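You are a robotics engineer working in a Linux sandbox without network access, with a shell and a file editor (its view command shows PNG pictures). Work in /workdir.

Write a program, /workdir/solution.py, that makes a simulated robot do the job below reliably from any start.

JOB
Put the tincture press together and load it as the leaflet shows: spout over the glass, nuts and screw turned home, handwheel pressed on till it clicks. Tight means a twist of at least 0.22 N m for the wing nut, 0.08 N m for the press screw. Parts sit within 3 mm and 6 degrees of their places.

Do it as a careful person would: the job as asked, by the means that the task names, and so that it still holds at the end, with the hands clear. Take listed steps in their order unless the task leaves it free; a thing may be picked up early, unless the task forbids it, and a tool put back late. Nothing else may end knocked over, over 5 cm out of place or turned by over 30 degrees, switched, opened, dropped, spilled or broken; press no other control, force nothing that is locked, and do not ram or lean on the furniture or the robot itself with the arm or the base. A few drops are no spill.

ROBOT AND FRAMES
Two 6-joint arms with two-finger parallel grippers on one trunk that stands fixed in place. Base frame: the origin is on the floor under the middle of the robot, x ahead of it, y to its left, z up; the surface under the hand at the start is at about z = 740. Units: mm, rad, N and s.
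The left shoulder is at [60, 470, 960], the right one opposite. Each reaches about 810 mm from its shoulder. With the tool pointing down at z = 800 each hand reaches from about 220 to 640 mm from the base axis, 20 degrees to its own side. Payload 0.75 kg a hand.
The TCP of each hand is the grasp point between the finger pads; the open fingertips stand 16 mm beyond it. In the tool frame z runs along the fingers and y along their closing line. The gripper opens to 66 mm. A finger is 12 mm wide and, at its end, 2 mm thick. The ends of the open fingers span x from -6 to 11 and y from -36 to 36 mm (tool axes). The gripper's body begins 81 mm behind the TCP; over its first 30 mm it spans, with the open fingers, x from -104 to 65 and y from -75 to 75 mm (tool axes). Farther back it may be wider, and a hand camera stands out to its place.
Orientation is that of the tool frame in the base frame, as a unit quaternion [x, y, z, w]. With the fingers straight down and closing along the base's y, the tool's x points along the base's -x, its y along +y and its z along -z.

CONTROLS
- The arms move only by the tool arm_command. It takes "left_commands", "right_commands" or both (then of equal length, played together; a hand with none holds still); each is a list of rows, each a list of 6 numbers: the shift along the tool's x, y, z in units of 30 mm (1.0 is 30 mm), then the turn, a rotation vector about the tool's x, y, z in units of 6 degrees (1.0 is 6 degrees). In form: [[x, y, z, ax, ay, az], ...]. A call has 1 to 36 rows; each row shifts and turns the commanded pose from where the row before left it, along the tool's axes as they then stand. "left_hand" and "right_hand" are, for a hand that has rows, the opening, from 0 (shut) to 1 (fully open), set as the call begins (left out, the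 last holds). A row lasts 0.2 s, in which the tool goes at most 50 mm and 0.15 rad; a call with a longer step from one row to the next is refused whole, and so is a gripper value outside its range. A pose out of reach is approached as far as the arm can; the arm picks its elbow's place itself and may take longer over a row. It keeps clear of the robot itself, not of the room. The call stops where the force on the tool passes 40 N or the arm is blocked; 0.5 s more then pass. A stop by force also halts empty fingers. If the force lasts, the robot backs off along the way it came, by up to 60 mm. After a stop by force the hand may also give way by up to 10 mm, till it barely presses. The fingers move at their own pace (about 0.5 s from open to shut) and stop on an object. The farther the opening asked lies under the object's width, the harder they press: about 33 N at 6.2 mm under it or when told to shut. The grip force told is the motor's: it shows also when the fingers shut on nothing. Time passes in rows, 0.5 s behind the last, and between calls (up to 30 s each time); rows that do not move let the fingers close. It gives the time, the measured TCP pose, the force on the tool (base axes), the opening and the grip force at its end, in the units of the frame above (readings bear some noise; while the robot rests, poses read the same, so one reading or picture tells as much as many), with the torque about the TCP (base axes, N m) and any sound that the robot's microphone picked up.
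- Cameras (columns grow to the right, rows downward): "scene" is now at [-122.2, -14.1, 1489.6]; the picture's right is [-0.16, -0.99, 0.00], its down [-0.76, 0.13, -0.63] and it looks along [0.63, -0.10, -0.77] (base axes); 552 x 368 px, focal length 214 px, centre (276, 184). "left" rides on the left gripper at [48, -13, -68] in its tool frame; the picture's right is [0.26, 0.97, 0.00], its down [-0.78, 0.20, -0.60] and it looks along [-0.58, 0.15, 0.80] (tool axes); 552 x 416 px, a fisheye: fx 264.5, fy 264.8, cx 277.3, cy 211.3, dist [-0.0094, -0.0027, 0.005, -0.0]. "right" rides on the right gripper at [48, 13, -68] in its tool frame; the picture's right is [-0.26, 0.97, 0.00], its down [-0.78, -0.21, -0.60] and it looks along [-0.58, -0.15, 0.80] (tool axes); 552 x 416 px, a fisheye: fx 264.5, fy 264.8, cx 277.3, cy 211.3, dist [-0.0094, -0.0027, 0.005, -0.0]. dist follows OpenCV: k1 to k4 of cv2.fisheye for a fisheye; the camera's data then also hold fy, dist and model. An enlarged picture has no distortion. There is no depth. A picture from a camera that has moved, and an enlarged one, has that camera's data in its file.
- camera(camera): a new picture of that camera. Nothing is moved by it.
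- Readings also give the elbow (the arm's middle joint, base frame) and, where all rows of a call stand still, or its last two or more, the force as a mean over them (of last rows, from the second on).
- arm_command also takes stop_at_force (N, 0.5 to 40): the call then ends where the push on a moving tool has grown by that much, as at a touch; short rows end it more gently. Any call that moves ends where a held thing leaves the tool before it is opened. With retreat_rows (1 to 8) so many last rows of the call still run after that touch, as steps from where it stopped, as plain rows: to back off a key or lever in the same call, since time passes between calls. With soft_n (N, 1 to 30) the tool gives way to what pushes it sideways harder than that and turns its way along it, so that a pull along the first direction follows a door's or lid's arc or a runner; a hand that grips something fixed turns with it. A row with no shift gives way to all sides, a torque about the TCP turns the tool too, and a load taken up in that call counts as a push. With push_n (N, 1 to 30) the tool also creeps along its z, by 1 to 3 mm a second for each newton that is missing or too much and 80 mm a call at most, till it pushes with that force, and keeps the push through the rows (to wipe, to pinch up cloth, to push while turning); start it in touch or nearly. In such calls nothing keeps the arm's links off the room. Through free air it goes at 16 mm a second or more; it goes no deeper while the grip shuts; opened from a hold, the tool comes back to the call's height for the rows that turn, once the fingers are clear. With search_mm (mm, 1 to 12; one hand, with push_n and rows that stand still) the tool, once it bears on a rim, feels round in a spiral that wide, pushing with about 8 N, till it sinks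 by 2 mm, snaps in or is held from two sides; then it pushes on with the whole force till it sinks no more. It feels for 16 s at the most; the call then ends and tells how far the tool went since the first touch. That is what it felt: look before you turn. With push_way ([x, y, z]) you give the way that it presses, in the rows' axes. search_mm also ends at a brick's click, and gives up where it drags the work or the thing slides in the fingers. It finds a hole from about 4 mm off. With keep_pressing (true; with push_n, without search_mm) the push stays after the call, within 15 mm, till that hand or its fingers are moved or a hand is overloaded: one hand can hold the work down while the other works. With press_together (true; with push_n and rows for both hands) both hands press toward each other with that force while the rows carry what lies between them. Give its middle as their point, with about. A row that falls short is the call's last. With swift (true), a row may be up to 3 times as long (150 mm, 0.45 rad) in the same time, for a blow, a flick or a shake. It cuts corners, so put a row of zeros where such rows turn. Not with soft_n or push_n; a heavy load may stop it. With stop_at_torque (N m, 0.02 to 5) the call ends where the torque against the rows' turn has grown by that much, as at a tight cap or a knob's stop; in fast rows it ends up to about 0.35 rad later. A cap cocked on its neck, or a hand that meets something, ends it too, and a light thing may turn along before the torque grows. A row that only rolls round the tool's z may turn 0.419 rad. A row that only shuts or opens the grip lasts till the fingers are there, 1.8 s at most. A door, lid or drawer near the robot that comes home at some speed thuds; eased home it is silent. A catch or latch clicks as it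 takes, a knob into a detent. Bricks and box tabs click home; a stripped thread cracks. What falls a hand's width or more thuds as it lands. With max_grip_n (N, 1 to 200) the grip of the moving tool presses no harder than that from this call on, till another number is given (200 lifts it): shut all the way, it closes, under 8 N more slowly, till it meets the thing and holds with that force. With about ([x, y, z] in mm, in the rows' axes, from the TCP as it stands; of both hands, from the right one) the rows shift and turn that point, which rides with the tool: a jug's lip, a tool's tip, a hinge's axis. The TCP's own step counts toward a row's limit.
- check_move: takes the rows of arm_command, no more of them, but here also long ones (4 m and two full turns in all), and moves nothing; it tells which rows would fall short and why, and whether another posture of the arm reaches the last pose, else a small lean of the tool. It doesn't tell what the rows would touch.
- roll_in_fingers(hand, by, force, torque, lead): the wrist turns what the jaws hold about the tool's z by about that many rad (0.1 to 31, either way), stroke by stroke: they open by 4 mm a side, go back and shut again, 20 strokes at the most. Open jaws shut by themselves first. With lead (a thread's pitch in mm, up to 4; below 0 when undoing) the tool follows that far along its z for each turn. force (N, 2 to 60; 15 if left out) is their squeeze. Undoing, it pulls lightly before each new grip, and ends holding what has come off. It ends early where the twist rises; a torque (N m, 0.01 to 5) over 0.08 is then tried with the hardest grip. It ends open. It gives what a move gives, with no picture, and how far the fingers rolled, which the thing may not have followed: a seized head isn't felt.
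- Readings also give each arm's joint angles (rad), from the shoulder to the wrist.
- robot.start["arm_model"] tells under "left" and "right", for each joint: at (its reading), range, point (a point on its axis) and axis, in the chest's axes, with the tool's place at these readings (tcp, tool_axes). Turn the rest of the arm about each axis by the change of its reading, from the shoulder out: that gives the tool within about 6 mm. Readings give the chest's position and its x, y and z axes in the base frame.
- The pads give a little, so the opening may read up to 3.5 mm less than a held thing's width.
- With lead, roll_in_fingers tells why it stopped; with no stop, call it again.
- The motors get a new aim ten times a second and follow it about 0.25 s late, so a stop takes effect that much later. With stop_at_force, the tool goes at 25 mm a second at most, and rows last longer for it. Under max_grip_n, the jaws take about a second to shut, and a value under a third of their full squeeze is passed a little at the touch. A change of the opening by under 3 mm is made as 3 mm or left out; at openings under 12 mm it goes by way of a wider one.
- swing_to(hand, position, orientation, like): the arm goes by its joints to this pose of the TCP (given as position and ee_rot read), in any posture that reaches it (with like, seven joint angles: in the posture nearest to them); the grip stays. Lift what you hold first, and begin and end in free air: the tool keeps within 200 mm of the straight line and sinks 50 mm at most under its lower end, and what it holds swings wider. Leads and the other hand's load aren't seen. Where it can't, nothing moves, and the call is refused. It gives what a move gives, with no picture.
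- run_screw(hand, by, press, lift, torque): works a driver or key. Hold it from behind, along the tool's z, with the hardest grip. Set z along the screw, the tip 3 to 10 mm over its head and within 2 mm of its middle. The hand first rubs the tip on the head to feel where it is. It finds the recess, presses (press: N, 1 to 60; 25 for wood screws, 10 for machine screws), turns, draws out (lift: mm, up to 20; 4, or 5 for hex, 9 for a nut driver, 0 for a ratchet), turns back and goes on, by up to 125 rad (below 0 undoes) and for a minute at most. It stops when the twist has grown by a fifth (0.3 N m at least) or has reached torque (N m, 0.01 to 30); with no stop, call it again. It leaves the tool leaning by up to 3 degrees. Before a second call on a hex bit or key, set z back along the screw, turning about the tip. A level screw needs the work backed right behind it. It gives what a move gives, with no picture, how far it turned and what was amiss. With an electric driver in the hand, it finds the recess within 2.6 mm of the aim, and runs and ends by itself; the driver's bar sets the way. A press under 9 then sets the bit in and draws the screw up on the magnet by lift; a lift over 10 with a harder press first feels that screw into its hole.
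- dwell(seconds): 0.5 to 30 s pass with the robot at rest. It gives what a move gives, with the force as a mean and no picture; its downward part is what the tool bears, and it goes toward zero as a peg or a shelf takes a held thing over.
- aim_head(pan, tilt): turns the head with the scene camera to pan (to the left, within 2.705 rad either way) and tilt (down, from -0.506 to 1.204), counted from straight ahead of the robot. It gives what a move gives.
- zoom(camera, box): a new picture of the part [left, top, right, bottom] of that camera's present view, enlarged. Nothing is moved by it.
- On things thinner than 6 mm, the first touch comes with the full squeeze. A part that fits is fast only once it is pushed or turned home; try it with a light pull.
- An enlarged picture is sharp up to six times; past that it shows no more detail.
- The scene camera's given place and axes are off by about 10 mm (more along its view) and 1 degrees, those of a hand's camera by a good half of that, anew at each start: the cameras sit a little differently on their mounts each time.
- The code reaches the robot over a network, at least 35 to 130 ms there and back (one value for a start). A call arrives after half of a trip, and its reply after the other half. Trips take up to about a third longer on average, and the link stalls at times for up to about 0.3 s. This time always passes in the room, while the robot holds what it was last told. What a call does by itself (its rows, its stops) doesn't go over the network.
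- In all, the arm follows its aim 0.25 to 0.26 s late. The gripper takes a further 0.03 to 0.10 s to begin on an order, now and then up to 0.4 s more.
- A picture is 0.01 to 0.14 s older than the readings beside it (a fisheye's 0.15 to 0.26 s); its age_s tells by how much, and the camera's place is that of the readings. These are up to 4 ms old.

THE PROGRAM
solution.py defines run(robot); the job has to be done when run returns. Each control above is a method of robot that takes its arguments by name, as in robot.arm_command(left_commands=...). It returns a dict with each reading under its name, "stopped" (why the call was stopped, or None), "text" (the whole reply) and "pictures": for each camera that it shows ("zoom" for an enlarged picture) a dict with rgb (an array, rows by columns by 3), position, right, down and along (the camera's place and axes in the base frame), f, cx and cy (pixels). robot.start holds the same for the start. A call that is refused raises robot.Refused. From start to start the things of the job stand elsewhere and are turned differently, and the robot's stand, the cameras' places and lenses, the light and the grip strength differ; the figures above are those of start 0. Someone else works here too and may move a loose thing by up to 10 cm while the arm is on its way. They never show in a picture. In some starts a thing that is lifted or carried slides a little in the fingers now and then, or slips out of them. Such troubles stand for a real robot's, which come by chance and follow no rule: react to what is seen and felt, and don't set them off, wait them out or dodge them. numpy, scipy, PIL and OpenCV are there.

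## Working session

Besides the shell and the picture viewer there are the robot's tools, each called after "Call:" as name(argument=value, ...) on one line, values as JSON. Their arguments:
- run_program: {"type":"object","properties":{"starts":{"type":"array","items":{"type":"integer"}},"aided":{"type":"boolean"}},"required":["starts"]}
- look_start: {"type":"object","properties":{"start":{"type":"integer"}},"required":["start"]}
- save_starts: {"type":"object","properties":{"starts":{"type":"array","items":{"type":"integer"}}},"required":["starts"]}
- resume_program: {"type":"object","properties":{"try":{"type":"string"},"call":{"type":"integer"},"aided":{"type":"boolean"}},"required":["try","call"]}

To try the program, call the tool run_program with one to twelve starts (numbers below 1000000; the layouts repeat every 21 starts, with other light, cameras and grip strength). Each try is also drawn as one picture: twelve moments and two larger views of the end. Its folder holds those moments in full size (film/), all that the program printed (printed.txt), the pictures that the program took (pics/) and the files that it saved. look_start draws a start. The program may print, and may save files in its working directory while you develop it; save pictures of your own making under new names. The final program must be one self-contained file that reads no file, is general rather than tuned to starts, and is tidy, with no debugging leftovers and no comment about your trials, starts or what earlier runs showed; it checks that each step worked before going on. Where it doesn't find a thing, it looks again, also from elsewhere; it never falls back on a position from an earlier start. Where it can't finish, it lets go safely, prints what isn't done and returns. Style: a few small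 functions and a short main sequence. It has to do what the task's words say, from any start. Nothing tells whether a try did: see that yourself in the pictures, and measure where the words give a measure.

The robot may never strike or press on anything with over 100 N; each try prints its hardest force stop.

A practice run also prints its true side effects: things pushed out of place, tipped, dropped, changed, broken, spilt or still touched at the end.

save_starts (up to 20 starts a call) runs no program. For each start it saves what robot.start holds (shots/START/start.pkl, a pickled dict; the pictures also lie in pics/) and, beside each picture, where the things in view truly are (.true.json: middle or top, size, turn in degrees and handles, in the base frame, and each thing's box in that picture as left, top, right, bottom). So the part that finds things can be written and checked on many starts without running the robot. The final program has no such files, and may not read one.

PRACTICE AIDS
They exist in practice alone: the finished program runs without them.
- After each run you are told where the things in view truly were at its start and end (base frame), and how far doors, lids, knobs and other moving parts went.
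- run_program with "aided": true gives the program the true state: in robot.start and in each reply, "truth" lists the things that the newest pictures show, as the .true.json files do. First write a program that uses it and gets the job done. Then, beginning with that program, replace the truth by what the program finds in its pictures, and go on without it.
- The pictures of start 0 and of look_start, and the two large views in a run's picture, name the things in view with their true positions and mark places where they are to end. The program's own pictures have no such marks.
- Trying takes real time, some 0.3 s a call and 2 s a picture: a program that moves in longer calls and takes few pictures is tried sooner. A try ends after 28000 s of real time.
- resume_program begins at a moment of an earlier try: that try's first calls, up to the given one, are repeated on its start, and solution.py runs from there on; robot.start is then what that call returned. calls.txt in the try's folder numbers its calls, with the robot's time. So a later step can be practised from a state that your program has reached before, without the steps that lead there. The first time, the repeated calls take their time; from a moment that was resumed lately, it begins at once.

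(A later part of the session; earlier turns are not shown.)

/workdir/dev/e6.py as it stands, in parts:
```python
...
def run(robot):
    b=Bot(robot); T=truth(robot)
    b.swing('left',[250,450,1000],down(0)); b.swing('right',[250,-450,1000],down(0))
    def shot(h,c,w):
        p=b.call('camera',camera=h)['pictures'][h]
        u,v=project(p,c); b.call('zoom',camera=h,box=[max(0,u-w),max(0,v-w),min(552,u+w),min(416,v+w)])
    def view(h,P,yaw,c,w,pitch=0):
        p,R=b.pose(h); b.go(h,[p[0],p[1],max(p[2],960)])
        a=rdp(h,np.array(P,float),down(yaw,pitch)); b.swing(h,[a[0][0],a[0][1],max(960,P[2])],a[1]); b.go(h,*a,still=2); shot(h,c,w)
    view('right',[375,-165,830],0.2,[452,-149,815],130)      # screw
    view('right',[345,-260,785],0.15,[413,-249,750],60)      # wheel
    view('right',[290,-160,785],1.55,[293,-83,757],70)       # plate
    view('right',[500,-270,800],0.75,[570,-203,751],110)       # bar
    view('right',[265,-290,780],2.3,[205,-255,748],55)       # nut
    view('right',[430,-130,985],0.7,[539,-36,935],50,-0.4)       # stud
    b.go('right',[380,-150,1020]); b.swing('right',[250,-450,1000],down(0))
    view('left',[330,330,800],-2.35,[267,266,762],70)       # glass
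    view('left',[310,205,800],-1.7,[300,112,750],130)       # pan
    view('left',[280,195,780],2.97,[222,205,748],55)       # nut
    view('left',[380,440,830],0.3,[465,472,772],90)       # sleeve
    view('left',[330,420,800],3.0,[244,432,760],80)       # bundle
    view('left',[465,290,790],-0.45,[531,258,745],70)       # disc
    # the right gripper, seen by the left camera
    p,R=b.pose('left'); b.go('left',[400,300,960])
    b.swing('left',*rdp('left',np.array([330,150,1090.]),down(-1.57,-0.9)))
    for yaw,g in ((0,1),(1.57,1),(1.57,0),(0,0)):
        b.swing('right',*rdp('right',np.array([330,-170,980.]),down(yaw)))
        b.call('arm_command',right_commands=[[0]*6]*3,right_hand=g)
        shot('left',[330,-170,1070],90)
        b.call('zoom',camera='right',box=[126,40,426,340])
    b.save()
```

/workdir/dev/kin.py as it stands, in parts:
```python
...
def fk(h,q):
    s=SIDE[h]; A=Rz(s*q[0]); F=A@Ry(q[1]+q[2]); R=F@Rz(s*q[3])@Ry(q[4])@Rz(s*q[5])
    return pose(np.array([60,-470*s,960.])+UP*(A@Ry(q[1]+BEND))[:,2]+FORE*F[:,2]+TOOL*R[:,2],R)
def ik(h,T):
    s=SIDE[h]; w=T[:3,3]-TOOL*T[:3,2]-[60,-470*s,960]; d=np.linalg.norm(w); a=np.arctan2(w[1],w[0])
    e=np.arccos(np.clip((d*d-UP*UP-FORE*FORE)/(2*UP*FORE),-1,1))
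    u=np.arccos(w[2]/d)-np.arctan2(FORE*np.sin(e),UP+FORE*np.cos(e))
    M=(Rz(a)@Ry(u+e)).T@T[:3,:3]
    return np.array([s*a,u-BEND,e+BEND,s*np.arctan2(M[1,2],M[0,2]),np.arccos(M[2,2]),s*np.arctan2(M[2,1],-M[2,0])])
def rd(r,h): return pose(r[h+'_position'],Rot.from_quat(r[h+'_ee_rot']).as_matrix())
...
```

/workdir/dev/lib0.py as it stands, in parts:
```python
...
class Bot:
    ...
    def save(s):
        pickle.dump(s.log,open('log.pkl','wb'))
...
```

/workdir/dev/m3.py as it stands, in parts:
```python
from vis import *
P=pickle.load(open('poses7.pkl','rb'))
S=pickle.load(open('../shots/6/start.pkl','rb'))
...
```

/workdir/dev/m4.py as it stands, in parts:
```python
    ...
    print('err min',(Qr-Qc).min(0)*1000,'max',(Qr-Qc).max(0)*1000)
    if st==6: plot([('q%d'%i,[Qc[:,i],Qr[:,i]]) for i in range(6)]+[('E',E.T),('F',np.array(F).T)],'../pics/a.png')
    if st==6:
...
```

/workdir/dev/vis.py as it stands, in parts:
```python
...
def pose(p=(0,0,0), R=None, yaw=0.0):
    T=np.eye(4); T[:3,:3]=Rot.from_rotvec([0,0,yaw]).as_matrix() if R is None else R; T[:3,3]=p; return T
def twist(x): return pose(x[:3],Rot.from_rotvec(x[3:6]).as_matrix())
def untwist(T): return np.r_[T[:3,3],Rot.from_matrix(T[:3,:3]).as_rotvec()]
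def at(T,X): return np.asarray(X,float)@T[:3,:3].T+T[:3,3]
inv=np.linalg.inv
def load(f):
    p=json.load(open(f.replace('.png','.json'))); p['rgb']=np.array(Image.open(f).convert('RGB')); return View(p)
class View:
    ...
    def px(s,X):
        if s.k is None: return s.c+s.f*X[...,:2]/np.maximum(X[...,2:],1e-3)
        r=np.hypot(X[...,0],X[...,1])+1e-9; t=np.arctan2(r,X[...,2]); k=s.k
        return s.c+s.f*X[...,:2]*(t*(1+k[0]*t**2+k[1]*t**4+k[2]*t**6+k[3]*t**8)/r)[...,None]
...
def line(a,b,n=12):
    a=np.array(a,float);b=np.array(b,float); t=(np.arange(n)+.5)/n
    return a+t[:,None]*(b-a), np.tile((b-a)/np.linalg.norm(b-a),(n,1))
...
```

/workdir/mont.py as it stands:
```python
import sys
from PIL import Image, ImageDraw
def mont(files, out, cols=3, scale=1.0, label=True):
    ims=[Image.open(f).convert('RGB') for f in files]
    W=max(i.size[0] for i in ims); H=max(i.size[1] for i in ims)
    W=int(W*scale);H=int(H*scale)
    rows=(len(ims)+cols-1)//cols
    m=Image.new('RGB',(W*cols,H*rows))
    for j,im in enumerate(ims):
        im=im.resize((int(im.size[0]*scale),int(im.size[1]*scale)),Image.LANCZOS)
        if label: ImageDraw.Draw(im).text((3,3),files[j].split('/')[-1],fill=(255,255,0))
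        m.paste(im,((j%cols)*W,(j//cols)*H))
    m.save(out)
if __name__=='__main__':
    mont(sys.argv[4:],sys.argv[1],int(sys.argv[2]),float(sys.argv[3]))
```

Call:
run_program(starts=[6], aided=true)

```text
start 6: the program crashed; ended at 59 s after 56 calls; force stops 0; side effects: none; picture: runs/011_start6/film.png
truly, at the start (base frame, mm): tincture press base middle [516.0, 40.0, 844.0], turned -93.0 degrees; dram glass middle [267.0, 266.0, 762.0], turned -172.0 degrees; spouted drip pan middle [299.0, 113.0, 749.0], turned -96.0 degrees; grooved drain disc middle [531.0, 258.0, 745.0], turned 154.0 degrees; perforated sleeve middle [465.0, 472.0, 772.0], turned 39.0 degrees; muslin herb bundle middle [244.0, 432.0, 760.0], turned 99.0 degrees; black press plate middle [293.0, -83.0, 757.0], turned 113.0 degrees; green crossbar middle [570.0, -203.0, 751.0], turned 86.0 degrees; wing nut middle [222.0, 205.0, 748.0], turned -31.0 degrees; wing nut middle [205.0, -255.0, 748.0], turned -87.0 degrees; press screw middle [452.0, -149.0, 803.0], turned -86.0 degrees; red handwheel middle [413.0, -249.0, 750.0], turned 129.0 degrees; press screw holder middle [452.0, -149.0, 760.0], turned -86.0 degrees
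truly, at the end (base frame, mm): tincture press base middle [516.0, 40.0, 844.0], turned -93.0 degrees; dram glass middle [267.0, 266.0, 762.0], turned -172.0 degrees; spouted drip pan middle [364.0, 185.0, 749.0], turned -98.0 degrees; grooved drain disc middle [531.0, 258.0, 745.0], turned 154.0 degrees; perforated sleeve middle [465.0, 472.0, 772.0], turned 39.0 degrees; muslin herb bundle middle [244.0, 432.0, 760.0], turned 99.0 degrees; black press plate middle [293.0, -83.0, 757.0], turned 113.0 degrees; green crossbar middle [570.0, -203.0, 751.0], turned 86.0 degrees; wing nut middle [222.0, 205.0, 748.0], turned -31.0 degrees; wing nut middle [205.0, -255.0, 748.0], turned -87.0 degrees; press screw middle [452.0, -149.0, 803.0], turned -86.0 degrees; red handwheel middle [413.0, -249.0, 750.0], turned 129.0 degrees; tincture press leaflet middle [724.0, 315.0, 873.0], turned -89.0 degrees; press screw holder middle [452.0, -149.0, 760.0], turned -86.0 degrees
Traceback (most recent call last):
  File "solution.py", line 109, in run
    view('left',[330,420,800],3.0,[244,432,760],80)       # bundle
    ~~~~^^^^^^^^^^^^^^^^^^^^^^^^^^^^^^^^^^^^^^^^^^^
  File "solution.py", line 97, in view
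    a=rdp(h,np.array(P,float),down(yaw,pitch)); b.swing(h,[a[0][0],a[0][1],max(960,P[2])],a[1]); b.go(h,*a,still=2); shot(h,c,w)
                                                ~~~~~~~^^^^^^^^^^^^^^^^^^^^^^^^^^^^^^^^^^^^^^^^
  File "solution.py", line 35, in swing
    return s.call('swing_to',hand=h,position=list(map(float,p)),orientation=list(Rot.from_matrix(R).as_quat()),**kw)
           ~~~~~~^^^^^^^^^^^^^^^^^^^^^^^^^^^^^^^^^^^^^^^^^^^^^^^^^^^^^^^^^^^^^^^^^^^^^^^^^^^^^^^^^^^^^^^^^^^^^^^^^^^
  File "solution.py", line 10, in call
    out=getattr(s.r,name)(**kw)
Refused: it found no way there; nothing moved
```

```bash
cd /workdir; python3 mont.py pics/a.png 4 0.75 $(ls runs/011*/pics/*zoom.png | head -12);  python3 mont.py pics/b.png 3 1 $(ls runs/011*/pics/*zoom.png | tail -8 | sed -n '1p;3p;5p;7p;2p;6p')
```

```text
(no output)
```

View /workdir/pics/a.png

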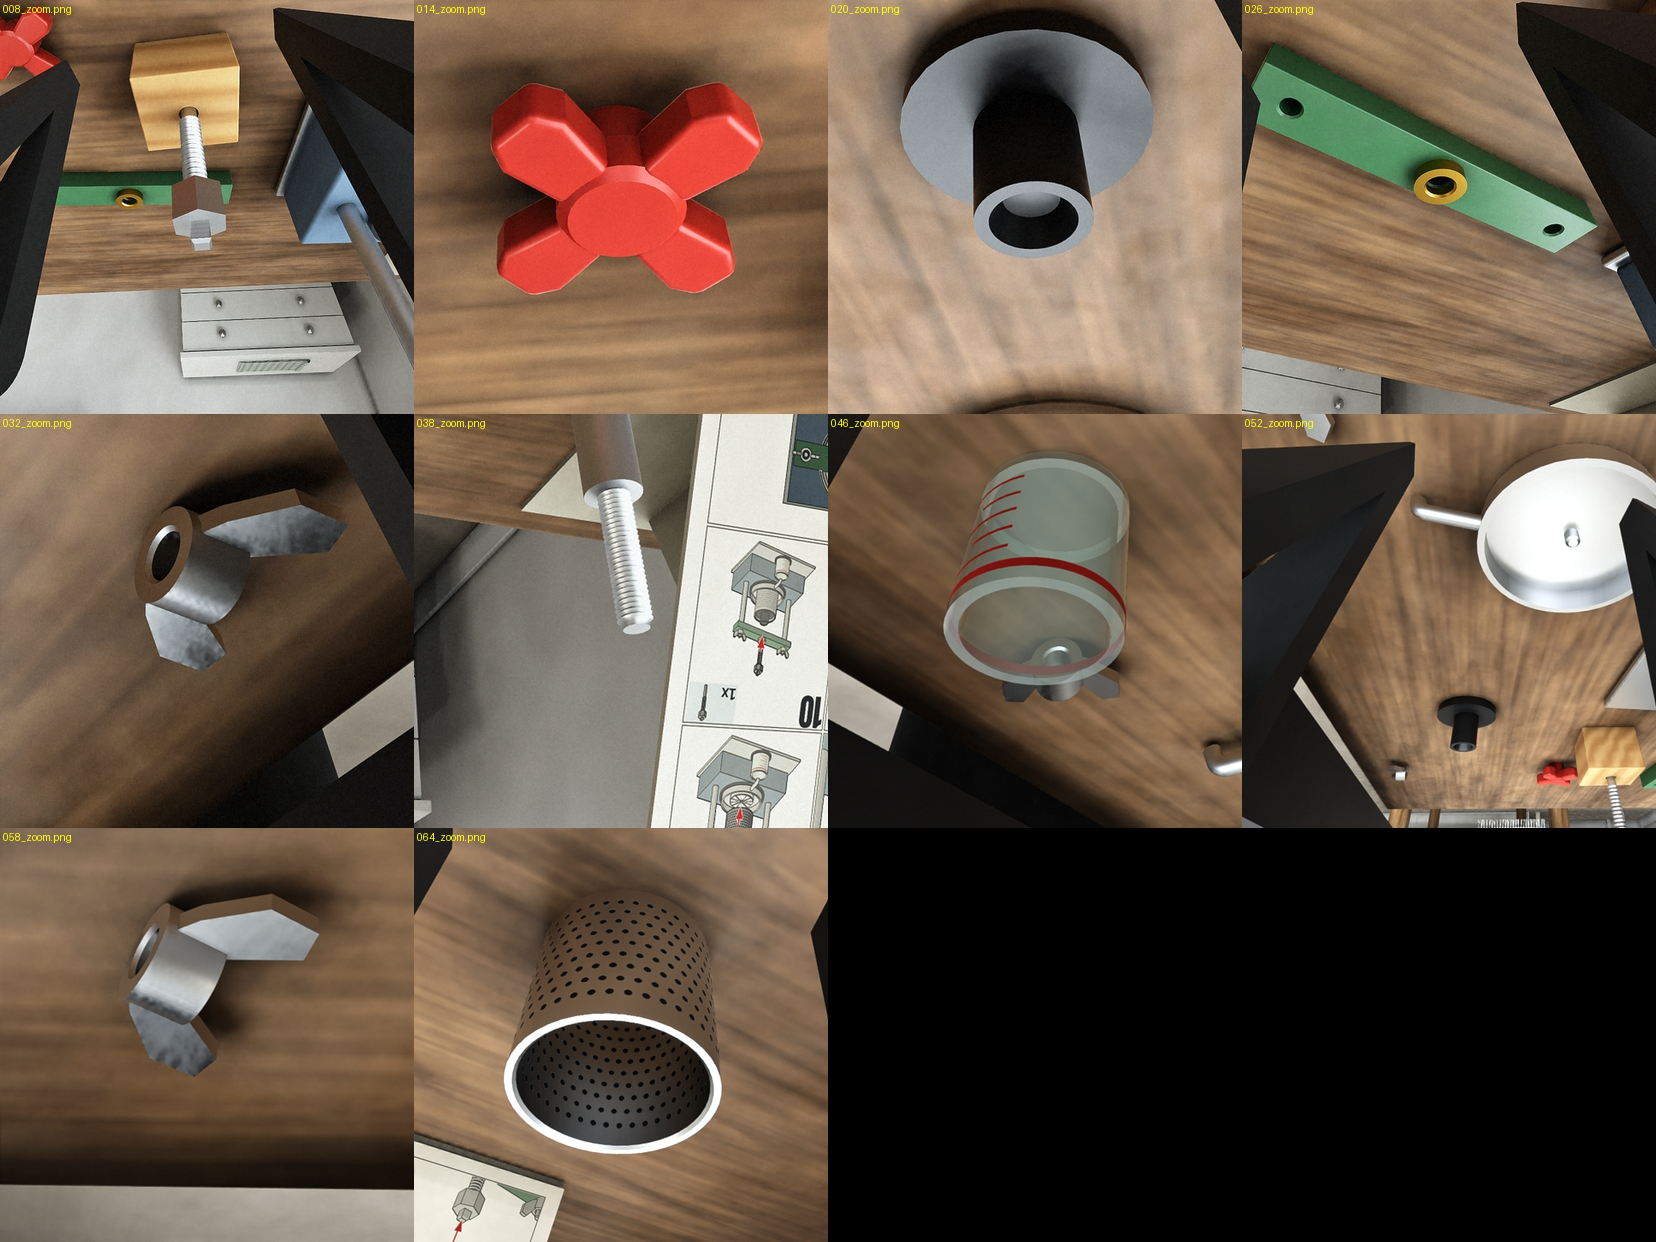

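View /workdir/pics/b.png

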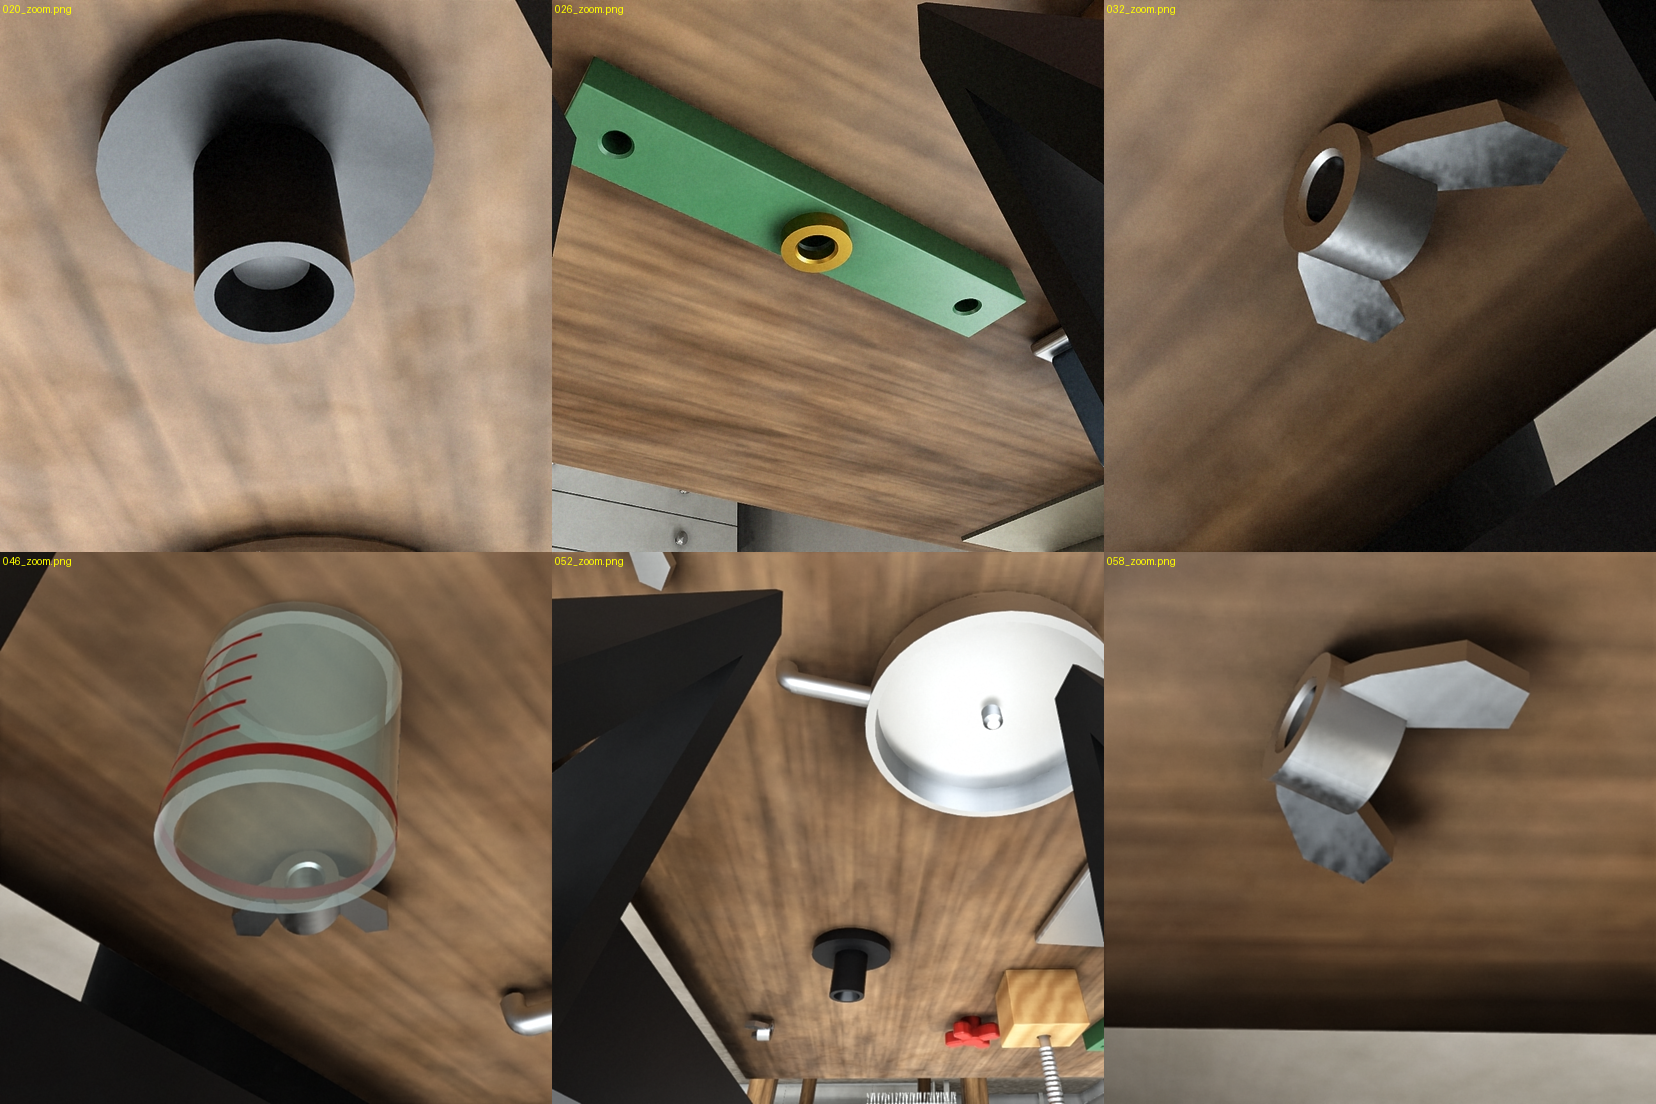

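```bash
cd /workdir; python3 - <<'EOF'
s=open('dev/e6.py').read()
a=s.index("    view('right',[375"); b=s.index("    # the right gripper")
s=s[:a]+"    view('left',[300,350,810],2.1,[244,432,760],80)\n    view('left',[465,290,790],-0.45,[531,258,745],70)\n"+s[b:]
open('dev/e6b.py','w').write(s)
EOF
(cat dev/lib0.py; sed 's/^from vis import.*//' dev/kin.py; sed -n '/^def pose/,/^inv/p' dev/vis.py; cat dev/e6b.py) > solution.py; python3 -c "import solution" && echo ok
```

```text
ok
```

Call:
run_program(starts=[6], aided=true)

```text
start 6: the program ran to its end; ended at 31 s after 34 calls; force stops 0; side effects: none; picture: runs/012_start6/film.png
truly, at the start (base frame, mm): tincture press base middle [516.0, 40.0, 844.0], turned -93.0 degrees; dram glass middle [267.0, 266.0, 762.0], turned -172.0 degrees; spouted drip pan middle [299.0, 113.0, 749.0], turned -96.0 degrees; grooved drain disc middle [531.0, 258.0, 745.0], turned 154.0 degrees; perforated sleeve middle [465.0, 472.0, 772.0], turned 39.0 degrees; muslin herb bundle middle [244.0, 432.0, 760.0], turned 99.0 degrees; black press plate middle [293.0, -83.0, 757.0], turned 113.0 degrees; green crossbar middle [570.0, -203.0, 751.0], turned 86.0 degrees; wing nut middle [222.0, 205.0, 748.0], turned -31.0 degrees; wing nut middle [205.0, -255.0, 748.0], turned -87.0 degrees; press screw middle [452.0, -149.0, 803.0], turned -86.0 degrees; red handwheel middle [413.0, -249.0, 750.0], turned 129.0 degrees; press screw holder middle [452.0, -149.0, 760.0], turned -86.0 degrees
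truly, at the end (base frame, mm): tincture press base middle [516.0, 40.0, 844.0], turned -93.0 degrees; dram glass middle [267.0, 266.0, 762.0], turned -172.0 degrees; spouted drip pan middle [299.0, 113.0, 749.0], turned -96.0 degrees; grooved drain disc middle [531.0, 258.0, 745.0], turned 154.0 degrees; perforated sleeve middle [465.0, 472.0, 772.0], turned 39.0 degrees; muslin herb bundle middle [244.0, 432.0, 760.0], turned 99.0 degrees; black press plate middle [293.0, -83.0, 757.0], turned 113.0 degrees; green crossbar middle [570.0, -203.0, 751.0], turned 86.0 degrees; wing nut middle [222.0, 205.0, 748.0], turned -31.0 degrees; wing nut middle [205.0, -255.0, 748.0], turned -87.0 degrees; press screw middle [452.0, -149.0, 803.0], turned -86.0 degrees; red handwheel middle [413.0, -249.0, 750.0], turned 129.0 degrees; press screw holder middle [452.0, -149.0, 760.0], turned -86.0 degrees
```

```bash
cd /workdir; python3 mont.py pics/b.png 3 1 $(ls runs/012*/pics/*zoom.png | tail -8 | sed -n '1p;3p;5p;7p;2p;6p')
```

```text
(no output)
```

View /workdir/pics/b.png

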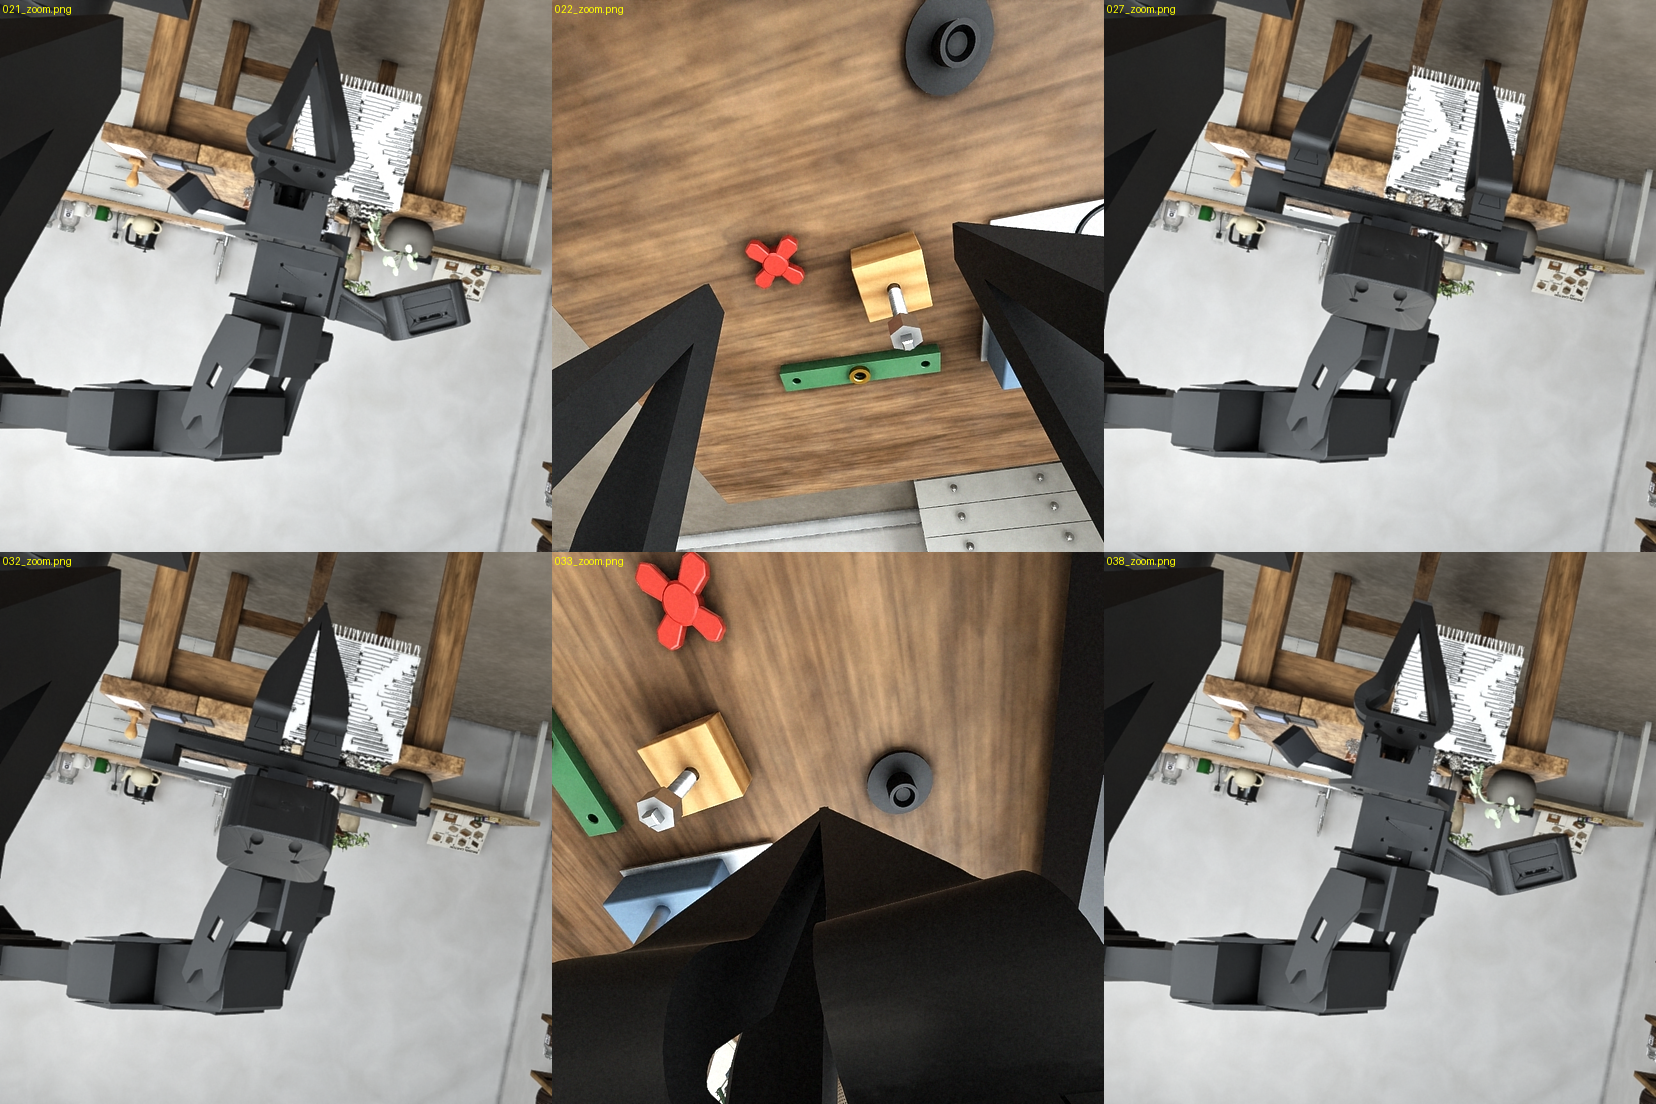

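```bash
cd /workdir/dev; cat > cal6.py <<'EOF'
from kin import *
DQ={'right':np.radians([0.35,0.1,0.04,-0.56,-1.35,4.45]),'left':np.radians([-1.29,0.04,-0.44,2.64,0.63,-1.55])}
MT={'left':np.r_[-2.85,3.53,-0.87,np.radians([-0.07,-0.25,0.03])],'right':np.r_[0.34,0.91,-4.9,np.radians([0.36,-0.23,0.04])]}
P7=pickle.load(open('poses7.pkl','rb'))
M0={h:twist(np.mean([untwist(inv(rd(p[1],h))@p[2]) for p in P7 if p[0]==h],0)) for h in DQ}
def true_tool(h,T): return fk(h,ik(h,T)+DQ[h])
def tv(f,h):
    v=load(f); v.tool=true_tool(h,v.T@inv(M0[h])); v.T=v.tool@twist(MT[h])@M0[h]; return v
def ortho(v,T,xr,yr,s):
    """picture of the plane z=0 of frame T with a 10 mm grid"""
    x=np.arange(xr[0],xr[1],1/s);y=np.arange(yr[1],yr[0],-1/s); X=np.stack(np.meshgrid(x,y)+(np.zeros((len(y),len(x))),),-1)
    uv=v.px(at(inv(v.T)@T,X)).astype(np.float32); im=cv2.remap(v.rgb,uv[...,0],uv[...,1],cv2.INTER_CUBIC)
    im=(255*(im/255.)**0.7).astype(np.uint8); g=10 if s>2 else 50
    o=im.copy()
    for a in range(int(np.ceil(xr[0]/g))*g,xr[1],g):
        u=int((a-xr[0])*s); cv2.line(o,(u,0),(u,len(y)),(0,255,255) if a%50 else (255,0,0),1)
        if a%(2*g)==0 or s>5: cv2.putText(im,str(a),(u+1,10),0,0.35,(255,0,255))
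    for a in range(int(np.ceil(yr[0]/g))*g,yr[1],g):
        u=int((yr[1]-a)*s); cv2.line(o,(0,u),(len(x),u),(0,255,255) if a%50 else (255,0,0),1)
        if a%(2*g)==0 or s>5: cv2.putText(im,str(a),(0,u-1),0,0.35,(255,0,255))
    return cv2.addWeighted(im,0.75,o,0.25,0)
if __name__=='__main__':
    log=pickle.load(open('../runs/012_start6/log.pkl','rb'))
    R=[o for n,kw,o in log if n=='arm_command' and 'right_hand' in kw]
    ims=[]
    for f,r,ax in (('038',R[3],0),('027',R[1],1)):
        v=tv(f'../runs/012_start6/pics/{f}_zoom.png','left'); T=true_tool('right',rd(r,'right'))
        A=np.eye(3)[ax]; ims.append(ortho(v,T@pose(R=np.array([A,[0,0,-1],np.cross(A,[0,0,-1])]).T),(-130,130),(-30,240),3))
    Image.fromarray(np.hstack(ims)).save('../pics/a.png')
    fs=[f for f in sorted(glob.glob('../runs/007_start6/pics/*t.png')) if '/000' not in f]
    ims=[]
    for i in (5,12,24):
        v=load(fs[i]); v.T=P7[i][3]
        for z in (740,900): ims.append(ortho(v,pose([0,0,z]),(50,400),(-400,500),0.75))
    Image.fromarray(np.hstack(ims)).save('../pics/b.png')
EOF
python3 cal6.py
```

```text
(no output)
```

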